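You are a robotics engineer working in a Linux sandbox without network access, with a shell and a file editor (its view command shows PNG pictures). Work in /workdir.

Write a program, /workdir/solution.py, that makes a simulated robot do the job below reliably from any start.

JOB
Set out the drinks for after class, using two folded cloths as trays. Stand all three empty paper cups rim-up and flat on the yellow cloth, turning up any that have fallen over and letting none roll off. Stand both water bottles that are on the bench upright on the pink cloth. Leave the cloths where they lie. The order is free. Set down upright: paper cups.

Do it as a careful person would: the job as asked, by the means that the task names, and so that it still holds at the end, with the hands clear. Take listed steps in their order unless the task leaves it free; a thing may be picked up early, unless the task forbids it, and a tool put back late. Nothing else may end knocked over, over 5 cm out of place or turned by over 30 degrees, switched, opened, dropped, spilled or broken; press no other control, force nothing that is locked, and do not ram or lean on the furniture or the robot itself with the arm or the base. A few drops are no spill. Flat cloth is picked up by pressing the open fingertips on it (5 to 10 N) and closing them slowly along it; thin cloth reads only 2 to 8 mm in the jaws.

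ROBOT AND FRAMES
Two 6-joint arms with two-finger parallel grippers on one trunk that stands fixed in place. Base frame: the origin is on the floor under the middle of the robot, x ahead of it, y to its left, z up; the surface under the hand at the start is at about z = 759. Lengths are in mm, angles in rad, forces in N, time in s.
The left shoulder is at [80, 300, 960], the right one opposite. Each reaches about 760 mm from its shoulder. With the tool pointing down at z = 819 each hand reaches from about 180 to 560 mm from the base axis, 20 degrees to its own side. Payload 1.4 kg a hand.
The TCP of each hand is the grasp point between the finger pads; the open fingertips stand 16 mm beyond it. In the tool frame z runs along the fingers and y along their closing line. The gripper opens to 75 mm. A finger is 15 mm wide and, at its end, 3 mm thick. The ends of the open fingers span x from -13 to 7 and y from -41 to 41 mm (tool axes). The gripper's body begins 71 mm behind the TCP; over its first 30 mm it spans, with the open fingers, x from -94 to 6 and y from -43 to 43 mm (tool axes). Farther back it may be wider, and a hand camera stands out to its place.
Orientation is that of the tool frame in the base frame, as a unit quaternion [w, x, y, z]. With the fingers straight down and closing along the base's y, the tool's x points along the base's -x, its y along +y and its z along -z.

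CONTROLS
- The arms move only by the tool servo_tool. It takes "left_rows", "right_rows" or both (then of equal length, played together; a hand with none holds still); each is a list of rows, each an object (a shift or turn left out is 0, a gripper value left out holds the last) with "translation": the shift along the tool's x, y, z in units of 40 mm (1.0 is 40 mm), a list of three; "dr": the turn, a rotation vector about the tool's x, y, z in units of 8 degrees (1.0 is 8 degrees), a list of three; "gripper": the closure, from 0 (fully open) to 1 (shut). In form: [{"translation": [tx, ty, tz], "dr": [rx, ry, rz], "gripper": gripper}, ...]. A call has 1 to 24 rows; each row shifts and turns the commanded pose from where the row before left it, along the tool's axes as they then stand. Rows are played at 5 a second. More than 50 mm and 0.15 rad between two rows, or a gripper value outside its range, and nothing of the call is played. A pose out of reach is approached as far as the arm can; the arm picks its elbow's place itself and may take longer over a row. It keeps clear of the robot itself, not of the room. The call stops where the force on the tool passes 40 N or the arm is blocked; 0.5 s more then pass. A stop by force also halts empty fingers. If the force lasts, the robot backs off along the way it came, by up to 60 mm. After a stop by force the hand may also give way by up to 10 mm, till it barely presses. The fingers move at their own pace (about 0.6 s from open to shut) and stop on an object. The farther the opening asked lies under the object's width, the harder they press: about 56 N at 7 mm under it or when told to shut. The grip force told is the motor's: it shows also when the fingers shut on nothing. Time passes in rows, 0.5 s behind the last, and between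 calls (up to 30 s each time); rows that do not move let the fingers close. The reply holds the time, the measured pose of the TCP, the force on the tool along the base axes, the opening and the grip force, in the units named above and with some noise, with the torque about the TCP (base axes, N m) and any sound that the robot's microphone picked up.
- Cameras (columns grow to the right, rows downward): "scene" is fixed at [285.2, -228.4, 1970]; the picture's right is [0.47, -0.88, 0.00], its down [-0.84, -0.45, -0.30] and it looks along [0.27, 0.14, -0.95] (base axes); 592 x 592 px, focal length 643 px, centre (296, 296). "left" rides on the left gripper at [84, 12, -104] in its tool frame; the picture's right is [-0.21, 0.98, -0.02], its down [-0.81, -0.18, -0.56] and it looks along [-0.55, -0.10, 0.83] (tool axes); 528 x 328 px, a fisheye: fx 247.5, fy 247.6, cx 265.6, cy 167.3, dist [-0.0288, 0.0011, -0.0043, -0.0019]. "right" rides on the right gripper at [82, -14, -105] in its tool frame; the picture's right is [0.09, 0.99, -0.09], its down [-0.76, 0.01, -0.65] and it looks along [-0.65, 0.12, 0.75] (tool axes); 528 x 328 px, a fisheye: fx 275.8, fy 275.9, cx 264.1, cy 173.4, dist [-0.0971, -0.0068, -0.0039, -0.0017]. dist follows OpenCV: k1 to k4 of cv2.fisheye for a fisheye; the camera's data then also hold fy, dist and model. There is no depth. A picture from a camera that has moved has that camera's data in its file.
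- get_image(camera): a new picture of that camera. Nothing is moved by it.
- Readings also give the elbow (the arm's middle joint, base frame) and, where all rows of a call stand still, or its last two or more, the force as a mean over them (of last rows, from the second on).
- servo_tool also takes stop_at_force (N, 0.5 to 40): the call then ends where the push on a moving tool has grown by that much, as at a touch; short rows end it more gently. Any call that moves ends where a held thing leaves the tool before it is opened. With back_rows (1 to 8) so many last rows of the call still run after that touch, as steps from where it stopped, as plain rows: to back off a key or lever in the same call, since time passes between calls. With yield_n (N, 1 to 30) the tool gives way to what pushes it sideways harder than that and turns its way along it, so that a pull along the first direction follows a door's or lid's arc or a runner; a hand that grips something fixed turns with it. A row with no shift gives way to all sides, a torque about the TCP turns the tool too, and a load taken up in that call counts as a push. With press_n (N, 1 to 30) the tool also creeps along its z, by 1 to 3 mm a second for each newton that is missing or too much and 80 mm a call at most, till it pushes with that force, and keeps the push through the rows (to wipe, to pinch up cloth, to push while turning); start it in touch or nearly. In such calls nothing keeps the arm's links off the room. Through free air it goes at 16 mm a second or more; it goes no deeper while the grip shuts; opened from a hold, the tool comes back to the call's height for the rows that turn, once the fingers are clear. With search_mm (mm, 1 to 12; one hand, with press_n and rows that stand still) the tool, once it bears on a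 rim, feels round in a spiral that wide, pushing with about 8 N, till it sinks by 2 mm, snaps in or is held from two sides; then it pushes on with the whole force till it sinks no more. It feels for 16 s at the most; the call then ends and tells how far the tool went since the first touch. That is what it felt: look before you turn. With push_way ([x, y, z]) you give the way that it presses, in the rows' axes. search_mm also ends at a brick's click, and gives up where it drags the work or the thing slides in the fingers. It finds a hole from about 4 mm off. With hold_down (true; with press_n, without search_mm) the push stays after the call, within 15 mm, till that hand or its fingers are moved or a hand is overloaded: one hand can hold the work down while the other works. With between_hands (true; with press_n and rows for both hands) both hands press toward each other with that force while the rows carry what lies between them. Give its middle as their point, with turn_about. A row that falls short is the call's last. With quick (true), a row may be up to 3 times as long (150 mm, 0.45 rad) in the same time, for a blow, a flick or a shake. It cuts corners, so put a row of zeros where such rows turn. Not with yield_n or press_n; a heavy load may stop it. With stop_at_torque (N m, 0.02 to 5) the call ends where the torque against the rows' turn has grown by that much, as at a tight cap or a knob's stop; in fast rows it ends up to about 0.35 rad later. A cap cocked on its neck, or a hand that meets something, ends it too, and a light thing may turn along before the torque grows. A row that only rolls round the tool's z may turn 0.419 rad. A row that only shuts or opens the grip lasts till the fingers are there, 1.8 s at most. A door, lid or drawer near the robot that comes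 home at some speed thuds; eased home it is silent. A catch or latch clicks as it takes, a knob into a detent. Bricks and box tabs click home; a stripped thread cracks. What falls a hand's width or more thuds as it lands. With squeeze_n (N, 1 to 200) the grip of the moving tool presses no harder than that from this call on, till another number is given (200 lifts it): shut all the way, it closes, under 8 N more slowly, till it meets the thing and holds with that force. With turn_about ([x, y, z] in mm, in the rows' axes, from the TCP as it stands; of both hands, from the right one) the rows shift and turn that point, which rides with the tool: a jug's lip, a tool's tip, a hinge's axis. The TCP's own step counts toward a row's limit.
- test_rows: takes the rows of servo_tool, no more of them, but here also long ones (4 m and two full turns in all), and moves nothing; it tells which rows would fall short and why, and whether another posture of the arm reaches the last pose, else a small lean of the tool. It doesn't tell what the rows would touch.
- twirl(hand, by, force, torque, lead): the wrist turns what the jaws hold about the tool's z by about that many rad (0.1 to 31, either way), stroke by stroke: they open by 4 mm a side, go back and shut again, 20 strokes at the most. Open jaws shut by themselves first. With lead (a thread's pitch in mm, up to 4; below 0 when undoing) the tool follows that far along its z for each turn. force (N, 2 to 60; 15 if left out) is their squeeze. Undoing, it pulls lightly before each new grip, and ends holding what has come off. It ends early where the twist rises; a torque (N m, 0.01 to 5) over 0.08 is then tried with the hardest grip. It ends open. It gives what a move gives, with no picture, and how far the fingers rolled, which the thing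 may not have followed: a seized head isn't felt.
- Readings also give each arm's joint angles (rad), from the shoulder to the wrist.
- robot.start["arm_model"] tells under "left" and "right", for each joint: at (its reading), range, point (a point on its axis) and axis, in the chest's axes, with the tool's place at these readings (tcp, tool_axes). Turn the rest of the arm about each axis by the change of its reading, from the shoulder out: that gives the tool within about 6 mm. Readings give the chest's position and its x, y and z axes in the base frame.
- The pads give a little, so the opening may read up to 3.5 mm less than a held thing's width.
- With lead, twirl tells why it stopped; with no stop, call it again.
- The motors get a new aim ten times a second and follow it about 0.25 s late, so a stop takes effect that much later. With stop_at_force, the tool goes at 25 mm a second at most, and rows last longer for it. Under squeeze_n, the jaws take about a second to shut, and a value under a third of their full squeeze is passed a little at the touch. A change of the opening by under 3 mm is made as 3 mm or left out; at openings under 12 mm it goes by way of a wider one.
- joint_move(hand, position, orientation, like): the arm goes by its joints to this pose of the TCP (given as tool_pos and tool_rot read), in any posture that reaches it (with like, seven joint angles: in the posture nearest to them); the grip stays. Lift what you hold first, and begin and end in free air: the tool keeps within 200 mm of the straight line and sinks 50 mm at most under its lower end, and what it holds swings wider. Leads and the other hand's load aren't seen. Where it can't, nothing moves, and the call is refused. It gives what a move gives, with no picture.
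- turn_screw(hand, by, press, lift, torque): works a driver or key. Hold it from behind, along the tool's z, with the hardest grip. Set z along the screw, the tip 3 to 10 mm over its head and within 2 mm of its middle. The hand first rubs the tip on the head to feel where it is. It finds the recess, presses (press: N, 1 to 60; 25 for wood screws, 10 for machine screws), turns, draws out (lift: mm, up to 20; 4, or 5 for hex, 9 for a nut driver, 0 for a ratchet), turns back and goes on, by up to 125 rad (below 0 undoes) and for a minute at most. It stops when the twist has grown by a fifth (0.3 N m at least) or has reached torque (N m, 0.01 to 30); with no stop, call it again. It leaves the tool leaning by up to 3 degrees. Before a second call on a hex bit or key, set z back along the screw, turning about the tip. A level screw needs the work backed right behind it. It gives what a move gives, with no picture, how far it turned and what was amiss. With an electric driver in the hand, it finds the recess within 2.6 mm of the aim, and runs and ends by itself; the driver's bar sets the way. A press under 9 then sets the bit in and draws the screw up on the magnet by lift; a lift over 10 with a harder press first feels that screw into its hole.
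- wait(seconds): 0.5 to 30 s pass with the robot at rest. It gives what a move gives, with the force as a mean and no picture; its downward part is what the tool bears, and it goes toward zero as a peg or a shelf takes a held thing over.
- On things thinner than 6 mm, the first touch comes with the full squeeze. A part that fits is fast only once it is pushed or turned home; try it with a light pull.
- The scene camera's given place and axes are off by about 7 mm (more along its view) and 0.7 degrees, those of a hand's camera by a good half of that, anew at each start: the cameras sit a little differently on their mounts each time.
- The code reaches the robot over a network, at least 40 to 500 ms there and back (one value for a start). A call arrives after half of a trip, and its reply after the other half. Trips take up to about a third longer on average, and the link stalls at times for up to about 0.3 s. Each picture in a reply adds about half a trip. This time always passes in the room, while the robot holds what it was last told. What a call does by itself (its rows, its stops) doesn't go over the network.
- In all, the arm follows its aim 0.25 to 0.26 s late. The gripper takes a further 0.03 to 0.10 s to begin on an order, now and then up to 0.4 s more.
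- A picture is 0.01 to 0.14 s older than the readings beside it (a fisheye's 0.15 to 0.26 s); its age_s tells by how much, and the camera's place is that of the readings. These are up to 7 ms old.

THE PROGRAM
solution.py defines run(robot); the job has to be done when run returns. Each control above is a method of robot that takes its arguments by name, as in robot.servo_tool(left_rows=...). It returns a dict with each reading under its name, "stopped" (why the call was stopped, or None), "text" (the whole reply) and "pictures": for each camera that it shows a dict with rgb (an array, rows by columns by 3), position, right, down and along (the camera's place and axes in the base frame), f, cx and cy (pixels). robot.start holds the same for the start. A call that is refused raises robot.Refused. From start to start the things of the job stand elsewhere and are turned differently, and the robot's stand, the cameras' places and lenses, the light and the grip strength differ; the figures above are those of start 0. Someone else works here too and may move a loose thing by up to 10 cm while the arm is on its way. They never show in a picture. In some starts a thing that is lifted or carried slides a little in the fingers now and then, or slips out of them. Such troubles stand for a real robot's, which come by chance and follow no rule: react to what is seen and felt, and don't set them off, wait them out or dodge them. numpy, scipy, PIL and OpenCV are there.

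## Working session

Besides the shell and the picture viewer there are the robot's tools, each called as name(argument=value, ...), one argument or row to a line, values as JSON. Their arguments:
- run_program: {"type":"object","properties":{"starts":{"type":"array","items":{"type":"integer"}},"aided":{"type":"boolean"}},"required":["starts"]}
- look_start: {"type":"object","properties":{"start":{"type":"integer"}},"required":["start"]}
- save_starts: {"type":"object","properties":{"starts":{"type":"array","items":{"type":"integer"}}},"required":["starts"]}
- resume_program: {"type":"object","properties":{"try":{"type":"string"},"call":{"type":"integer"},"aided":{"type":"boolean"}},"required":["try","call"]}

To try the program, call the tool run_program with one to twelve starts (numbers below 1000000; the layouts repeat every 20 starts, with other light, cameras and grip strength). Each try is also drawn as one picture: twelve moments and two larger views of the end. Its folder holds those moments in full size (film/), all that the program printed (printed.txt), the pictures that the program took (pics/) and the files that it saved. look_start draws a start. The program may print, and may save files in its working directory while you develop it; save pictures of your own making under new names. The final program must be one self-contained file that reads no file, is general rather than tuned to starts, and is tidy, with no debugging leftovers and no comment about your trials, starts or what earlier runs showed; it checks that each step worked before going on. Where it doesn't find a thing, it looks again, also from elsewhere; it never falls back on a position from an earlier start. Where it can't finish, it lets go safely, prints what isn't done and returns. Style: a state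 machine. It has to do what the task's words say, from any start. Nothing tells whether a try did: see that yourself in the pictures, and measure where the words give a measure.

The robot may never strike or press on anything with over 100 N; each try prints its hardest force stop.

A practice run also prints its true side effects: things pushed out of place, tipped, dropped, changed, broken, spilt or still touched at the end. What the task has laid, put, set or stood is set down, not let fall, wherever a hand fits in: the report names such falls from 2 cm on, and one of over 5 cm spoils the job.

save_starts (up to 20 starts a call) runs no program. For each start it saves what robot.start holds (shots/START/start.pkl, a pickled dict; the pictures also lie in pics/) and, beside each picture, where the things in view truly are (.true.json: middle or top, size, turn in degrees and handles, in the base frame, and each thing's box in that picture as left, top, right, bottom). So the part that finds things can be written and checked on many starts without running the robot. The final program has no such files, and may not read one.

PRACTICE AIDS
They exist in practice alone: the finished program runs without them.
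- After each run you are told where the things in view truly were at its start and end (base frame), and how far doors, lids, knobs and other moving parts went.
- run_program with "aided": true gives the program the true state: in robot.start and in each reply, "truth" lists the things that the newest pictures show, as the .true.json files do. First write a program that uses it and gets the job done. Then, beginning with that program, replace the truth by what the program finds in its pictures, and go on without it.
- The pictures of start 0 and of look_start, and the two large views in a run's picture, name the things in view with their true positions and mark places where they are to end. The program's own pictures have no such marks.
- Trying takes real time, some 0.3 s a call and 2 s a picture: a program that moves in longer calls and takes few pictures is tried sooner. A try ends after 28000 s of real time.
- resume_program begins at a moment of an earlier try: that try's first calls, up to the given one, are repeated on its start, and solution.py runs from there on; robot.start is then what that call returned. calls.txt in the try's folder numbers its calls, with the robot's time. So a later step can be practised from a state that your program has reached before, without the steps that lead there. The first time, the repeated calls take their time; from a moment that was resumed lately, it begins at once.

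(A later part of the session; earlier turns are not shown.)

```bash
cd /workdir && cat src/10_kin.py src/20_arm.py
```

```text
"""Stand three paper cups on the yellow cloth and two bottles on the pink one.

The hands' cameras survey the bench. Its speckles tie the pictures together,
which calibrates the arms and gives a map on which later pictures are located.
Cups and bottles are fitted as solids of revolution. A planner picks grips,
hands and stops on the way, and a state machine (Job) moves one thing at a
time, looking before and after each step.

Lengths are in mm, angles in rad. Everything is in the base frame.
"""
import heapq
import itertools
from collections import namedtuple

import cv2
import numpy as np
from scipy import ndimage
from scipy.optimize import least_squares
from scipy.spatial.transform import Rotation

DEG = np.pi / 180
UP = np.array([0.0, 0.0, 1.0])
HANDS = ("left", "right")
SIDE = {"left": 1.0, "right": -1.0}
OTHER = {"left": "right", "right": "left"}


# ---------------------------------------------------------------- geometry

def norm(v):
    return np.sqrt(np.sum(np.square(v), axis=-1))


def unit(v):
    v = np.asarray(v, float)
    return v / np.maximum(norm(v), 1e-9)[..., None]


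def turn(axis, angle):
    """Rotation matrices about the x (0), y (1) or z (2) axis."""
    angle = np.asarray(angle, float)
    i, j = (axis + 1) % 3, (axis + 2) % 3
    R = np.zeros(angle.shape + (3, 3))
    R[..., axis, axis] = 1
    R[..., i, i] = R[..., j, j] = np.cos(angle)
    R[..., j, i] = np.sin(angle)
    R[..., i, j] = -R[..., j, i]
    return R


def rot_exp(vector):
    return Rotation.from_rotvec(np.array(vector, float)).as_matrix()


def rot_log(R):
    return Rotation.from_matrix(R).as_rotvec()


def transposed(R):
    return np.swapaxes(R, -1, -2)


def apply(R, v):
    return (R @ np.asarray(v, float)[..., None])[..., 0]


def frame_along(axis):
    """A rotation whose z is `axis`; its x points as far up as it can."""
    hint = UP if abs(axis[2]) < 0.9 else np.array([1.0, 0.0, 0.0])
    x = unit(hint - axis * (hint @ axis))
    return np.column_stack([x, np.cross(axis, x), axis])


def ring(count):
    """Unit vectors evenly round the z axis."""
    return turn(2, np.arange(count) * 2 * np.pi / count)[..., 0]


def angle_between(a, b):
    return float(np.arccos(np.clip(unit(a) @ unit(b), -1, 1)))


# -------------------------------------------------------------- kinematics
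# Joints: base yaw, shoulder, elbow, wrist pitch, wrist yaw, roll.

SHOULDER_OFFSET, UPPER_ARM, WRIST = 20.0, 264.0, 74.0
FOREARM = np.array([-60.0, 0.0, 245.0])
WRIST_TO_TCP = np.array([44.0, 0.0, 166.3])
Q_MIN = np.array([-1.9, -1.45, 0.46, -1.48, -1.45, -2.0])
Q_MAX = np.array([1.9, 2.0, 2.9, 1.48, 1.45, 2.0])
JAW_MAX = 75.0


def arm_root(hand):
    return np.array([60.0, 300.0 * SIDE[hand], 960.0])


def mirrored(hand, q):
    """A posture of the left arm, for either arm."""
    s = SIDE[hand]
    return np.asarray(q, float) * [s, 1, 1, 1, s, s]


def links(hand, q):
    """Places and axes of shoulder, elbow, wrist pitch, wrist yaw and TCP."""
    q = np.asarray(q, float)
    R0 = turn(2, q[..., 0])
    R1 = R0 @ turn(1, q[..., 1])
    R2 = R1 @ turn(1, q[..., 2])
    R3 = R2 @ turn(1, q[..., 3])
    R4 = R3 @ turn(0, -q[..., 4])
    R5 = R4 @ turn(2, q[..., 5])
    p1 = arm_root(hand) + SHOULDER_OFFSET * R0[..., 0]
    p2 = p1 + UPPER_ARM * R1[..., 2]
    p3 = p2 + R2 @ FOREARM
    p4 = p3 + WRIST * R3[..., 2]
    return (p1, p2, p3, p4, p4 + R5 @ WRIST_TO_TCP), (R1, R2, R3, R4, R5)


def fk(hand, q):
    places, axes = links(hand, q)
    return places[-1], axes[-1]


def ik(hand, p, R):
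    """Joints for tool poses; beyond reach the elbow comes out below its range."""
    w = p - R @ WRIST_TO_TCP - arm_root(hand)
    yaw = np.arctan2(w[..., 1], w[..., 0])
    M = turn(2, -yaw) @ R
    side = np.arcsin(np.clip(M[..., 1, 2], -1, 1))
    pitch = np.arctan2(M[..., 0, 2], M[..., 2, 2]) % (2 * np.pi)
    N = transposed(turn(1, pitch) @ turn(0, -side)) @ M
    roll = np.arctan2(N[..., 1, 0], N[..., 0, 0])
    out = np.hypot(w[..., 0], w[..., 1]) - SHOULDER_OFFSET - WRIST * np.sin(pitch)
    high = w[..., 2] - WRIST * np.cos(pitch)
    fore = norm(FOREARM)
    bend = np.arccos(np.clip((out**2 + high**2 - UPPER_ARM**2 - fore**2)
                             / (2 * UPPER_ARM * fore), -1, 1))
    shoulder = np.arctan2(out, high) - np.arctan2(fore * np.sin(bend),
                                                  UPPER_ARM + fore * np.cos(bend))
    elbow = bend + np.arctan2(-FOREARM[0], FOREARM[2])
    return np.stack([yaw, shoulder, elbow, pitch - shoulder - elbow, side, roll], -1)


def joint_room(q):
    return np.minimum(q - Q_MIN, Q_MAX - q).min(-1)


def jacobian(hand, q):
    """Shift (m) and turn of the tool per turn of each joint."""
    (p1, p2, p3, p4, tcp), (R1, _, R3, _, R5) = links(hand, q)
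    across = R1[..., 1]
    axes = np.stack([UP + 0 * tcp, across, across, across, -R3[..., 0], R5[..., 2]], -2)
    levers = np.stack([tcp - p for p in (arm_root(hand), p1, p2, p3, p4, p4)], -2)
    return transposed(np.concatenate([np.cross(axes, levers / 1000), axes], -1))


def joint_torques(hand, q, load=0.0):
    """Rough torques (N m) that gravity puts on the joints, `load` N at the TCP."""
    (p1, p2, p3, p4, tcp), (R1, _, R3, _, R5) = links(hand, q)
    weights = [(14, (p1 + p2) / 2), (10, (p2 + p3) / 2), (4.5, p4),
               (9, p4 + 70 * R5[..., 2]), (load, tcp)]
    joints = [(p1, R1[..., 1]), (p2, R1[..., 1]), (p3, R1[..., 1]),
              (p4, -R3[..., 0]), (p4, R5[..., 2])]
    torque = np.zeros(np.shape(q))
    for k, (pivot, axis) in enumerate(joints):
        lever = sum(w * (at - pivot) for w, at in weights[k:]) / 1000
        torque[..., k + 1] = lever[..., 0] * axis[..., 1] - lever[..., 1] * axis[..., 0]
    return torque


# Sections of a finger in the tool's axes: z, its slanted edge's x, its thickness.
FINGER = np.array([[16, -8, 3], [8, -14, 4], [0, -20, 6], [-10, -29, 9], [-20, -40, 12],
                   [-31, -53, 16], [-41, -70, 20], [-51, -94, 25], [-68, -94, 27]], float)
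FINGER_EDGE = 6.0


def finger_sections(width, side):
    """Points round each section of one finger."""
    return [np.array([[x, side * (width / 2 + y), z] for y in (0, thick)
                      for x in np.linspace(FINGER_EDGE, edge, 2 + int(-edge / 19))])
            for z, edge, thick in FINGER]


def hand_balls(camera):
    """Balls (x, y, z, radius) round the gripper's body and its camera, in the tool's axes."""
    eye = camera + [8.0, 0.0, -9.0]
    foot = np.array([-15.0, 0.0, eye[2]])
    return np.array([[x, y, -77, 19] for x in (-80, -44, -8) for y in (-32, 0, 32)]
                    + [[-44, 0, z, 32] for z in (-108, -138, -170)]
                    + [[*(foot + t * (eye - foot)), 9] for t in (0.2, 0.45, 0.7)] + [[*eye, 18]])


def arm_balls(places):
    """Balls round the forearm and the wrist's motors."""
    shoulder, elbow, wrist, knuckle, _ = places
    across = unit(np.cross(UP, wrist - shoulder))
    bend = elbow + 0.06 * (wrist - elbow) + 0.23 * np.cross(wrist - elbow, across)
    out = np.cross(unit(knuckle - wrist), across)
    centres = [elbow] + [bend + t * (wrist - bend) for t in (0.1, 0.3, 0.47, 0.64, 0.8, 1)]
    centres += [wrist + 45 * out, knuckle + 45 * out, knuckle + 78 * out]
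    return np.stack(centres, -2), np.array([50, 45, 34, 34, 34, 36, 46, 36, 36, 38.0])


Stance = namedtuple("Stance", "q play load width")


class ArmModel:
    """Where an arm truly is, given its readings. Its errors are found by sight.

    The joints have wrong zeros, bend and play. The readings make up for the
    TCP's shift by a rigid trim, which fades as the arm nears full stretch.
    """

    # Usual value and spread of each error.
    USUAL, SPREAD = np.hstack([
        np.array([[0, 0, 0, 0, 0, 0], [1.2, 1.2, 1.2, 3, 2.5, 3]]) * DEG,             # zeros
        np.array([[0, .04, .09, .18, .4, .4], [0, .03, .05, .12, .2, .3]]) * DEG,     # bend per N m
        np.array([[0, 0, 0, 0, 0, 0], [0, .03, .05, .12, .2, .3]]) * DEG,             # of payload
        np.array([[-.16, -.04, -.03, 0, -.04, 0], [.05] * 5 + [.1]]) * DEG,           # play by way
        np.array([[0, 0, 0, .12, .06, 0], [0, 0, 0, .12, .12, .15]]) * DEG,           # by weight
        np.array([[0, 0, 0], [15, 15, 10]]),                                          # trim shift
        np.array([[0, -1, 0], [.5, .8, 1.3]]) * DEG,                                  # trim tilt
        np.array([[0, 0, 0], [5, 4, 6]]),                                             # camera shift
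        np.array([[0, 0, 0], [.4, .4, .4]]) * DEG])                                   # camera tilt
    TRIMMED_AT = [[0, 0.46, 1.62, 1.04, 0, 0], [-0.5, 0.6, 1.5, 1.0, 0, 0]]

    def __init__(self, hand, mount):
        self.hand, self.mount = hand, mount          # the camera's pose on the tool, as told
        self.state = np.zeros(len(self.SPREAD))      # the errors, in spreads
        self.doubt = np.eye(len(self.SPREAD))
        for q in mirrored(hand, self.TRIMMED_AT):
            p = self.pose(q)[0]
            slopes = (self.pose(q, state=self.nudged())[0] - p).T / 1e-3
            gain = self.doubt @ slopes.T @ np.linalg.inv(
                slopes @ self.doubt @ slopes.T + 3.5 ** 2 * np.eye(3))
            self.state += gain @ (fk(hand, q)[0] - 1.5 * UP - p)
            self.doubt -= gain @ slopes @ self.doubt
        self.belief = self.state.copy(), np.linalg.inv(self.doubt)

    def nudged(self):
        return self.state + 1e-3 * np.eye(len(self.state))

    def errors(self, state=None):
        values = self.USUAL + self.SPREAD * (self.state if state is None else state)
        return np.split(values, [6, 12, 18, 24, 30, 33, 36, 39], axis=-1)

    def joint_errors(self, q, load=0.0, play=0.0, state=None):
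        zero, bend, more, by_way, by_weight, shift, tilt, _, _ = self.errors(state)
        own = joint_torques(self.hand, q)
        full = joint_torques(self.hand, q, load) if load else own
        errors = (zero + bend * full + more * (full - own) + by_way * play
                  + by_weight * np.tanh(full / 0.05))
        moved = shift + np.cross(tilt, fk(self.hand, q + errors)[0] - arm_root(self.hand))
        twist = np.concatenate([moved / 1000, tilt + 0 * moved], -1)
        J = jacobian(self.hand, q)
        trim = np.linalg.solve(transposed(J) @ J + 1e-4 * np.eye(6),
                               transposed(J) @ twist[..., None])[..., 0]
        return errors + trim * 0.15 / np.maximum(np.abs(trim).max(-1, keepdims=True), 0.15)

    def links(self, q, load=0.0, play=0.0, state=None):
        """True places of the joints and the TCP, and the tool's true axes."""
        places, axes = links(self.hand, q + self.joint_errors(q, load, play, state))
        return places, axes[-1]

    def pose(self, q, load=0.0, play=0.0, state=None):
        places, R = self.links(q, load, play, state)
        return places[-1], R

    def readings(self, true, load=0.0):
        """What the joints read when they truly stand like this."""
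        q = np.array(true, float)
        for _ in range(8):
            q = true - self.joint_errors(q, load)
        return q

    def true_mount(self):
        shift, tilt = self.errors()[7:]
        return self.mount[0] + shift, rot_exp(tilt) @ self.mount[1]

    def camera(self, stance, mount, state=None):
        p, R = self.pose(stance.q, stance.load, stance.play, state)
        shift, tilt = self.errors(state)[7:]
        return p + apply(R, mount[0] + shift), R @ rot_exp(tilt) @ mount[1]

    def camera_slopes(self, stance, mount):
        """How the camera shifts and turns with each error."""
        p, R = self.camera(stance, mount)
        ps, Rs = self.camera(stance, mount, self.nudged())
        return np.hstack([ps - p, rot_log(Rs @ R.T)]).T / 1e-3
# ------------------------------------------------------------------ motion

class Stopped(Exception):
    """A move ended before its last row."""


class Arm:
    """Moves one soft arm along joint paths.

    A joint trails its aim by an amount that depends on its load and on the way
    it last turned. That lead is learnt from the readings and added to the aim.
    """

    # Per joint: constant, sag per N m, friction, friction per N m, sag per
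    # N m of payload (degrees).
    LEAD = [[0, 0, 0.2, 0, 0], [0, -0.04, 0.3, 0.06, -0.5], [0, 0.05, 0.3, 0.06, -0.5],
            [0, -0.1, 0.3, 0.15, -2], [0, 0, 0.3, 0.1, -2], [0, 0, 0.3, 0.1, -2]]
    LEAD_DOUBT = [[0.2, 0, 0.1, 0, 0], [0.4, 0.05, 0.2, 0.03, 0.5], [0.4, 0.1, 0.2, 0.05, 0.5],
                  [0.4, 0.3, 0.2, 0.1, 2], [0.3, 0.3, 0.2, 0.1, 2], [0.3, 0, 0.2, 0.1, 2]]
    TOLERANCE = np.array([0.07, 0.08, 0.11, 0.16, 0.22, 0.4]) * DEG

    def __init__(self, robot, hand):
        self.robot, self.hand = robot, hand
        self.lead = np.array(self.LEAD, float) * DEG
        self.doubt = np.array([np.diag(d) for d in (np.array(self.LEAD_DOUBT) * DEG) ** 2])
        self.way = np.zeros(6)       # the way each joint was last driven
        self.play = np.zeros(6)      # the side of its gear play that it rests on
        self.load = 0.0
        self.q = None
        self.read(robot.start)
        self.aim = self.q.copy()

    def read(self, reply):
        j, s = reply[self.hand + "_joint angles"], SIDE[self.hand]
        q = np.array([-s * j[0], j[1], j[3], j[4], s * (j[5] - np.pi / 2), -s * j[6]])
        if self.q is not None:
            self.play = np.clip(self.play + (q - self.q) / (0.14 * DEG), -1, 1)
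        self.q = q
        self.width = reply[self.hand + "_width"]
        self.force = np.array(reply[self.hand + "_force"])

    def stance(self):
        return Stance(self.q.copy(), self.play.copy(), self.load, self.width)

    def features(self, q, way):
        own = joint_torques(self.hand, q)
        full = joint_torques(self.hand, q, self.load)
        return np.stack([np.ones_like(own), own, way, way * np.abs(full), full - own], -1)

    def lead_at(self, q, way):
        return (self.features(q, way) * self.lead).sum(-1)

    def learn(self, sliding):
        """Kalman update of the lead of the joints that turned up to the end."""
        features = self.features(self.q, self.way)
        for j in np.flatnonzero(sliding):
            f, P = features[j], self.doubt[j]
            P[0, 0] += (0.06 * DEG) ** 2
            gain = P @ f / (f @ P @ f + (0.12 * DEG) ** 2)
            self.lead[j] += gain * (self.aim[j] - self.q[j] - f @ self.lead[j])
            P -= np.outer(gain, f @ P)

    def send(self, aims, opening=None, **options):
        """Play joint aims, one a row."""
        aims = np.clip(aims, Q_MIN - [0, 0, 0.1, 0.045, 0.05, 0.05], Q_MAX + 0.045)
        p, R = fk(self.hand, np.vstack([self.aim, aims]))
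        parts = np.maximum(norm(np.diff(p, axis=0)) / 47,
                           norm(rot_log(transposed(R[:-1]) @ R[1:])) / 0.145).astype(int) + 1
        aims = np.concatenate([np.linspace(a, b, n + 1)[1:]
                               for a, b, n in zip([self.aim, *aims], aims, parts)])
        p, R = fk(self.hand, np.vstack([self.aim, aims]))
        rows = [{"translation": (R[i].T @ (p[i + 1] - p[i]) / 40).tolist(),
                 "dr": (rot_log(R[i].T @ R[i + 1]) / (8 * DEG)).tolist()}
                for i in range(len(aims))]
        if opening is not None:
            rows[0]["gripper"] = float(np.clip(1 - opening / JAW_MAX, 0, 1))
        for i in range(0, len(rows), 24):
            reply = self.robot.servo_tool(**{self.hand + "_rows": rows[i:i + 24]}, **options)
            self.read(reply)
            self.aim = aims[min(i + 24, len(rows)) - 1].copy()
            trace('servo', self, reply)  #DEV
            if reply["stopped"] or "out of reach" in reply["text"]:
                self.aim, self.way = self.q.copy(), np.zeros(6)
                raise Stopped(reply["stopped"] or "out of reach")

    def anchor(self):
        """Make the robot's commanded pose the one that is kept here. In free air only."""
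        self.aim = np.clip(self.aim, Q_MIN, Q_MAX)
        p, R = fk(self.hand, self.aim)
        q, s = self.aim.tolist(), SIDE[self.hand]
        try:
            self.read(self.robot.joint_move(
                hand=self.hand, position=p.tolist(),
                orientation=np.roll(Rotation.from_matrix(R).as_quat(), 1).tolist(),
                like=[-s * q[0], q[1], 0.0, q[2], q[3], s * q[4] + np.pi / 2, -s * q[5]]))
        except self.robot.Refused:
            log('anchor refused')  #DEV
            return

    def follow(self, path, speed=30.0, opening=None, **options):
        """Go through the postures of `path` at `speed` mm a row, easing in and out."""
        path = np.vstack([self.q, path])
        fine = np.concatenate([np.linspace(a, b, 12, endpoint=False)
                               for a, b in zip(path, path[1:])] + [path[-1:]])
        p, R = fk(self.hand, fine)
        steps = np.max([norm(np.diff(p, axis=0)),
                        280 * norm(rot_log(transposed(R[:-1]) @ R[1:])),
                        200 * np.abs(np.diff(fine, axis=0)).max(1)], axis=0)
        along = np.r_[0, np.cumsum(steps + 1e-6)]
        marks = [0.0]
        while marks[-1] < along[-1]:
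            rest = along[-1] - marks[-1]
            marks.append(marks[-1] + min(speed, 0.25 * speed + marks[-1], 1.0 + 0.45 * rest))
        track = np.column_stack([np.interp(marks, along, column) for column in fine.T])
        way, turned, aims = self.way.copy(), self.q.copy(), []
        driven = np.zeros(6, bool)
        for q in track[1:]:
            moves = np.abs(q - turned) > self.TOLERANCE
            way[moves] = np.sign(q - turned)[moves]
            turned[moves] = q[moves]
            driven |= moves
            aims.append(q + self.lead_at(q, way * np.where(driven, 1, 0.5)))
        self.way = way
        before = self.q
        self.send(np.array(aims), opening, **options)
        sliding = driven & (np.abs(self.q - before) > 2 * self.TOLERANCE)
        self.play[sliding] = way[sliding]
        trace('follow', self, path[-1])  #DEV
        self.learn(sliding)

    def settle(self, goal, within=1.2, tries=9):
        """Nudge the aim until the TCP reads `within` mm of its place at `goal`."""
        p_goal, R_goal = fk(self.hand, goal)

        def miss(q):
            p, R = fk(self.hand, q)
            return np.concatenate([p_goal - p, 40 * rot_log(R_goal @ transposed(R))], -1)

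        J = (miss(goal) - miss(goal + 1e-4 * np.eye(6))).T / 1e-4
        error, least = miss(self.q), 0.0
        for _ in range(tries):
            if norm(error[:3]) < within and norm(error[3:]) < within:
                break
            nudge = error * max(0.85, least / norm(error))
            step = np.linalg.solve(J.T @ J + 25**2 * np.eye(6), J.T @ nudge)
            before = self.q
            self.send(np.linspace(self.aim, self.aim + step, 3 + int(norm(nudge) / 4))[1:])
            moved = np.abs(self.q - before) > self.TOLERANCE
            self.way[moved] = np.sign(self.q - before)[moved]
            gained = (error - miss(self.q)) @ unit(error)
            least = 2.2 if gained < 0.3 * norm(error) else 0.0
            error = miss(self.q)
            trace('settle', self, goal)  #DEV
        return norm(error[:3])

    def jaws(self, opening, squeeze=200):
        self.send(np.tile(self.aim, (5, 1)), opening, squeeze_n=squeeze)
```

```bash
cd /workdir && cat src/30_view.py src/40_bench.py
```

```text
# ----------------------------------------------------------------- pictures

HIDDEN, DARK, WHITE, KRAFT, BLUE, YELLOW, PINK, MOTLEY = range(8)


class View:
    """One picture, with its lens, its place and the arms as they stood."""

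    def __init__(self, camera, picture, stances):
        self.camera, self.stances = camera, stances
        self.rgb = np.ascontiguousarray(picture["rgb"], np.uint8)
        self.size = np.array(self.rgb.shape[1::-1])
        self.f = np.array([picture["f"], picture.get("fy", picture["f"])], float)
        self.dist = picture.get("dist")
        self.c = np.array([picture["cx"], picture["cy"]]) - (0.5 if self.dist is None else 0.0)
        self.p = np.array(picture["position"], float)
        self.R = Rotation.from_matrix(
            np.column_stack([picture["right"], picture["down"], picture["along"]])).as_matrix()
        if camera in HANDS:
            p, R = fk(camera, stances[camera].q)
            self.mount = R.T @ (self.p - p), R.T @ self.R
        self.grey = cv2.cvtColor(self.rgb, cv2.COLOR_RGB2GRAY)
        smooth = cv2.medianBlur(self.rgb, 11).astype(int)
        self.plain = ((smooth.max(2) < 135) & (smooth.max(2) > 12) & (np.ptp(smooth, axis=2) < 45)).astype(np.uint8)

    def bent(self, angle):
        k, t = self.dist, angle * angle
        return angle * (1 + t * (k[0] + t * (k[1] + t * (k[2] + t * k[3]))))

    def project(self, points):
        v = (points - self.p) @ self.R
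        if self.dist is None:
            return v[..., :2] / np.maximum(v[..., 2:], 1.0) * self.f + self.c
        r = np.maximum(np.hypot(v[..., 0], v[..., 1]), 1e-9)
        angle = np.arctan2(r, v[..., 2])
        out = self.bent(np.minimum(angle, 1.25)) + 3 * np.maximum(angle - 1.25, 0)
        return v[..., :2] * (out / r)[..., None] * self.f + self.c

    def rays(self, uv):
        m = (uv - self.c) / self.f
        if self.dist is None:
            return unit(np.concatenate([m, np.ones_like(m[..., :1])], -1)) @ self.R.T
        table = np.linspace(0, 1.25, 400)
        angle = np.interp(norm(m), self.bent(table), table)[..., None]
        return np.concatenate([unit(m) * np.sin(angle), np.cos(angle)], -1) @ self.R.T

    def on_level(self, uv, z):
        """Where the rays through these pixels come down to height z."""
        d = self.rays(uv)
        return self.p + d * ((z - self.p[2]) / np.minimum(d[..., 2:], -1e-3))

    def disc(self, mask, centre, radius):
        """Paint what a ball covers."""
        sight = centre - self.p
        if norm(sight) > 1.1 * radius and unit(sight) @ self.R[:, 2] > 0.1:
            rim = ring(12) @ frame_along(unit(sight)).T * radius / np.sqrt(
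                1 - (radius / norm(sight)) ** 2)
            self.hull(mask, centre + rim)

    def hull(self, mask, points, value=1):
        corners = np.clip(self.project(points), -2000, 2000) * 8
        cv2.fillConvexPoly(mask, cv2.convexHull(corners.astype(np.int32)), value, shift=3)

    def hide_robot(self, models):
        """Mark as clear the pixels that show neither the arms nor the lens's black corners."""
        mask = np.zeros(self.grey.shape, np.uint8)
        for hand, stance in self.stances.items():
            model = models[hand]
            places, R = model.links(stance.q, stance.load, stance.play)
            p = places[-1]
            if hand == self.camera:
                p, R = self.tool(model)
                for y in (-48, -24, 0, 24):
                    palm = itertools.product((-90, -40, 6), (y, y + 24), (-68, -100))
                    self.hull(mask, p + np.array(list(palm)) @ R.T)
            else:
                for ball in hand_balls(model.mount[0]):
                    self.disc(mask, p + R @ ball[:3], ball[3] + 6)
            for centre, radius in zip(*arm_balls(places)):
                self.disc(mask, centre, radius + 8)
            for t in np.linspace(0, 1, 6):
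                self.disc(mask, places[0] + t * (places[1] - places[0]), 55)
            for side in (-1, 1):
                sections = finger_sections(stance.width, side)
                for pair in zip(sections, sections[1:]):
                    self.hull(mask, p + np.vstack(pair) @ R.T)
        if self.dist is not None:
            dark = (cv2.blur(self.grey, (3, 3)) < 10).astype(np.uint8)
            mask |= cv2.morphologyEx(dark, cv2.MORPH_OPEN, np.ones((5, 5), np.uint8))
        self.clear = 1 - cv2.dilate(mask, np.ones((5, 5), np.uint8))

    def bench_colour(self, z):
        """The middling colour of the plain pixels that lie where the bench should be."""
        x, y = np.meshgrid(np.arange(300, 900, 12.0), np.arange(-600, 600, 12.0))
        uv = self.project(np.dstack([x, y, np.full(x.shape, z)]))
        plain = self.at(self.plain & self.clear, uv) > 0
        return np.median(self.at(self.rgb, uv)[plain], axis=0) if plain.sum() > 50 else None

    def classify(self, grey, z):
        """Name each pixel's colour, given what the grey bench looks like to this camera."""
        own = self.bench_colour(z)
        gain = 1.0 if own is None else np.clip(own.sum() / grey.sum(), 0.6, 1.3)
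        smooth = cv2.GaussianBlur(self.rgb.astype(np.float32), (0, 0), 0.8)
        r, g, b = np.moveaxis(np.log((smooth + 3) / (gain * grey + 3)), 2, 0)
        red, green, warm, light = r - g, g - b, r - b, (r + g + b) / 3
        self.tone = (np.dstack([0.6 + 0 * warm, warm - 0.12, red - green])
                     * np.exp(light)[..., None]).astype(np.float32)
        self.colours = np.select(
            [self.clear == 0,
             (green > 0.36) & (red < 0.42 * green) & (red > -0.05) & (light > -0.3),
             (red > 0.18) & (red < 0.52) & (np.abs(green + 0.07) < 0.15) & (light > 0),
             (warm > 0.3) & (red > 0.42 * green) & (red < 1.5 * green + 0.05) & (light > -0.7),
             (red < -0.1) & (green < -0.17) & (light > -0.4),
             (np.abs(red - green) > 0.25) | (warm > 0.3),
             light > np.interp(warm, [0.03, 0.1], [0.55, 0.12])],
            [HIDDEN, YELLOW, PINK, KRAFT, BLUE, MOTLEY, WHITE], DARK).astype(np.uint8)

    def at(self, image, uv):
        """The nearest pixels of an image of this view; zero beyond its borders."""
        u, v = np.moveaxis(np.rint(uv).astype(int), -1, 0)
        inside = (u >= 0) & (v >= 0) & (u < self.size[0]) & (v < self.size[1])
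        values = image[v * inside, u * inside]
        values[~inside] = 0
        return values

    def tool(self, model):
        """The pose of the tool that carries this camera."""
        p, R = model.true_mount()
        return self.p - self.R @ R.T @ p, self.R @ R.T

    def move(self, twist):
        self.p, self.R = self.p + twist[:3], rot_exp(twist[3:]) @ self.R
# ------------------------------------------------------------------- bench

class Bench:
    """The bench top as a map of its speckles, on which pictures are located."""

    CORNER, CELL, SHAPE = np.array([200.0, -756.0]), 1.5, (1008, 536)
    PATCH = 20                                           # half a patch, in cells
    JITTER = np.array([0.35] * 3 + [0.07 * DEG] * 3)     # what no arm model explains

    def __init__(self, models, z):
        self.models, self.z = models, z
        self.speckles = self.known = None

    def from_above(self, view):
        """The speckles of a picture laid on the map, and where they are sharp."""
        rows, columns = (np.arange(n // 8) * 8 + 3.5 for n in self.SHAPE)
        xy = self.CORNER + self.CELL * np.stack(np.meshgrid(columns, rows), -1)
        points = np.dstack([xy, np.full(xy.shape[:2], self.z)])
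        coarse = norm(points - view.p) ** 2 / (view.f[0] * max(view.p[2] - self.z, 1))
        maps = cv2.resize(np.dstack([view.project(points), coarse]).astype(np.float32),
                          self.SHAPE[::-1])
        grey = cv2.remap(view.grey, maps[..., :2], None, cv2.INTER_LINEAR)
        valid = cv2.remap(view.plain & view.clear, maps[..., :2], None, cv2.INTER_NEAREST)
        valid[maps[..., 2] > (4.0 if view.camera in HANDS else 9.0)] = 0
        valid = cv2.erode(valid, np.ones((7, 7), np.uint8))
        ground = cv2.medianBlur(grey, 15).astype(np.float32)
        speckles = np.clip((grey - ground) / (ground + 20), -0.1, 0.8)
        _, blob, stats, _ = cv2.connectedComponentsWithStats((speckles > 0.35).astype(np.uint8))
        too_long = stats[:, 2:4].max(1) > 13
        too_long[0] = False
        valid[cv2.dilate(too_long[blob].astype(np.uint8), np.ones((13, 13), np.uint8)) > 0] = 0
        return cv2.GaussianBlur(speckles * valid, (0, 0), 0.9), valid

    def match(self, first, second, reach, most=70):
        """Places of patches on one map, and where they are found on another."""
        (a, a_valid), (b, b_valid), w = first, second, self.PATCH
        step = np.s_[w + reach:-w - reach - 1:16]
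        both = cv2.blur((a_valid & b_valid) * np.uint8(255), (2 * w, 2 * w))[step, step]
        spots = np.argwhere(both > 190) * 16 + w + reach
        found = []
        for y, x in spots[np.random.RandomState(0).permutation(len(spots))[:most]]:
            patch = a[y - w:y + w + 1, x - w:x + w + 1]
            if patch.std() < 0.012:
                continue
            m = w + reach
            fit = cv2.matchTemplate(b[y - m:y + m + 1, x - m:x + m + 1], patch,
                                    cv2.TM_CCOEFF_NORMED)
            _, best, _, (i, j) = cv2.minMaxLoc(fit)
            if best > 0.45 and 0 < i < 2 * reach and 0 < j < 2 * reach:
                found.append([x, y, x + i - reach + vertex(*fit[j, i - 1:i + 2]),
                              y + j - reach + vertex(*fit[j - 1:j + 2, i])])
        found = np.reshape(found, (-1, 2, 2)) * self.CELL + self.CORNER
        if len(found) >= 8 and reach > 4:
            _, agree = cv2.findHomography(found[:, 0], found[:, 1], cv2.RANSAC, 2.5)
            found = found[agree[:, 0] > 0]
        found = np.concatenate([found, np.full((len(found), 2, 1), self.z)], -1)
        return (found[:, 0], found[:, 1]) if len(found) >= 8 else None

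    def footprints(self, view, uv):
        """Where pixels lie on the bench, and how that changes as the camera shifts and turns."""
        at = view.on_level(uv, self.z)
        ray = at - view.p
        slide = np.eye(3)[:2] - (ray[:, :2] / ray[:, 2:])[:, :, None] * UP
        return at[:, :2], np.concatenate([slide, np.cross(ray[:, None], slide)], -1)

    def calibrate(self, views):
        """Find the arms' errors and the bench's height from overlapping pictures."""
        jitter, guess = np.zeros((len(views), 6)), self.z
        self.place(views, jitter)
        for reach, partners, most in ((36, 4, 90), (12, 5, 60), (3, 9, 60)):
            for view in views:
                view.hide_robot(self.models)
            maps = [self.from_above(view) for view in views]
            cover = np.array([valid[::8, ::8].ravel() for _, valid in maps], np.float32)
            overlap = cover @ cover.T
            np.fill_diagonal(overlap, 0)
            pairs = set()
            for i, view in enumerate(views):
                order = np.argsort(-overlap[i])
                across = [j for j in order if views[j].camera != view.camera]
                pairs |= {(min(i, j), max(i, j)) for j in [*order[:partners], *across[:1]]}
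            ties = []
            for i, j in sorted(pairs):
                found = self.match(maps[i], maps[j], reach, most)
                if found:
                    ties.append((i, j, views[i].project(found[0]), views[j].project(found[1])))
            misses = self.adjust(views, ties, jitter, guess, reach * self.CELL / 3)
            log('bundle', reach, len(pairs), len(ties), np.percentile(misses, [50, 90, 100]), self.z)  #DEV
        tied = {k for tie, miss in zip(ties, misses) if miss < 1.0 for k in tie[:2]}
        self.draw([views[k] for k in sorted(tied)])
        self.jit = jitter  #DEV
        return len(tied) / len(views)

    def place(self, views, jitter):
        for view, own in zip(views, jitter):
            view.p, view.R = self.models[view.camera].camera(view.stances[view.camera], view.mount)
            view.move(own * self.JITTER)

    def adjust(self, views, ties, jitter, guess, slack):
        """Gauss-Newton over both arms' errors, each picture's jitter and the height."""
        n, m = len(ArmModel.SPREAD), 6 * len(views)
        block = {"left": np.s_[:n], "right": np.s_[n:2 * n]}
        usual, trust, misses = np.zeros(2 * n + m + 1), np.eye(2 * n + m + 1), []
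        for hand, model in self.models.items():
            usual[block[hand]], trust[block[hand], block[hand]] = model.belief
        for scale in np.geomspace(slack, 0.8, 7):
            slopes = np.zeros((m, 2 * n + m + 1))
            slopes[:, 2 * n:-1] = np.diag(np.tile(self.JITTER, len(views)))
            slopes[2::6, -1] = -15.0
            for k, view in enumerate(views):
                slopes[6 * k:6 * k + 6, block[view.camera]] = self.models[
                    view.camera].camera_slopes(view.stances[view.camera], view.mount)
            H, g, misses = np.zeros((m, m)), np.zeros(m), []
            for i, j, uv_i, uv_j in ties:
                (a, A), (b, B) = self.footprints(views[i], uv_i), self.footprints(views[j], uv_j)
                misses.append(np.median(norm(a - b)))
                weight = 1 / (1 + (norm(a - b) / scale) ** 2)
                J = (np.concatenate([A, -B], -1) * weight[:, None, None]).reshape(-1, 12)
                both = np.r_[6 * i:6 * i + 6, 6 * j:6 * j + 6]
                H[np.ix_(both, both)] += J.T @ J
                g[both] += J.T @ ((a - b) * weight[:, None]).ravel()
            state = np.r_[self.models["left"].state, self.models["right"].state,
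                          jitter.ravel(), (self.z - guess) / 15]
            state -= np.linalg.solve(slopes.T @ H @ slopes + trust,
                                     slopes.T @ g + trust @ (state - usual))
            for hand, model in self.models.items():
                seen = slopes[:, block[hand]] / np.tile(self.JITTER, len(views))[:, None]
                model.state = state[block[hand]]
                model.doubt = np.linalg.inv(model.belief[1] + seen.T @ seen)
            jitter[:], self.z = state[2 * n:-1].reshape(-1, 6), guess + 15 * state[-1]
            self.place(views, jitter)
        return misses

    def locate(self, view):
        """Place a new picture on the map, and learn from it about the arm. True if it fits."""
        model = self.models.get(view.camera)
        if model:
            stance = view.stances[view.camera]
            view.p, view.R = model.camera(stance, view.mount)
            slopes = model.camera_slopes(stance, view.mount)
            model.doubt[:6, :6] += np.diag((0.05 * DEG / model.SPREAD[:6]) ** 2)
            doubt = slopes @ model.doubt @ slopes.T + np.diag(self.JITTER ** 2)
        else:
            doubt = np.diag([10.0] * 3 + [DEG] * 3) ** 2
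        view.hide_robot(self.models)
        expected, twist = (view.p, view.R), np.zeros(6)
        for reach in (16 if model else 36, 4):
            found = self.match(self.from_above(view), (self.speckles, self.known), reach, 120)
            if not found:
                view.p, view.R = expected
                return False
            uv = view.project(found[0])
            for scale in np.geomspace(reach, 0.7, 6):
                at, A = self.footprints(view, uv)
                miss = at - found[1][:, :2]
                weight = 1 / (1 + (norm(miss) / scale) ** 2) / 0.5
                J = (A * weight[:, None, None]).reshape(-1, 6)
                twist -= np.linalg.solve(doubt @ J.T @ J + np.eye(6),
                                         doubt @ J.T @ (miss * weight[:, None]).ravel() + twist)
                view.p, view.R = expected
                view.move(twist)
        log('   locate', view.camera, len(uv), np.median(norm(miss)), twist[:3], twist[3:] / DEG)  #DEV
        if np.median(norm(miss)) > 1.2:
            view.p, view.R = expected
            return False
        if model:
            cross = model.doubt @ slopes.T
            model.state = model.state + cross @ np.linalg.solve(doubt, twist)
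            model.doubt -= cross @ np.linalg.solve(doubt + np.linalg.inv(J.T @ J), cross.T)
        return True

    def draw(self, views):
        total, count = np.zeros(self.SHAPE, np.float32), np.zeros(self.SHAPE, np.float32)
        for view in views:
            speckles, valid = self.from_above(view)
            total += speckles
            count += valid
        self.speckles, self.known = total / np.maximum(count, 1), (count > 1).astype(np.uint8)


def vertex(before, peak, after):
    """Offset of the top of a parabola through three samples."""
    return 0.5 * (before - after) / np.minimum(before - 2 * peak + after, -1e-9)
```

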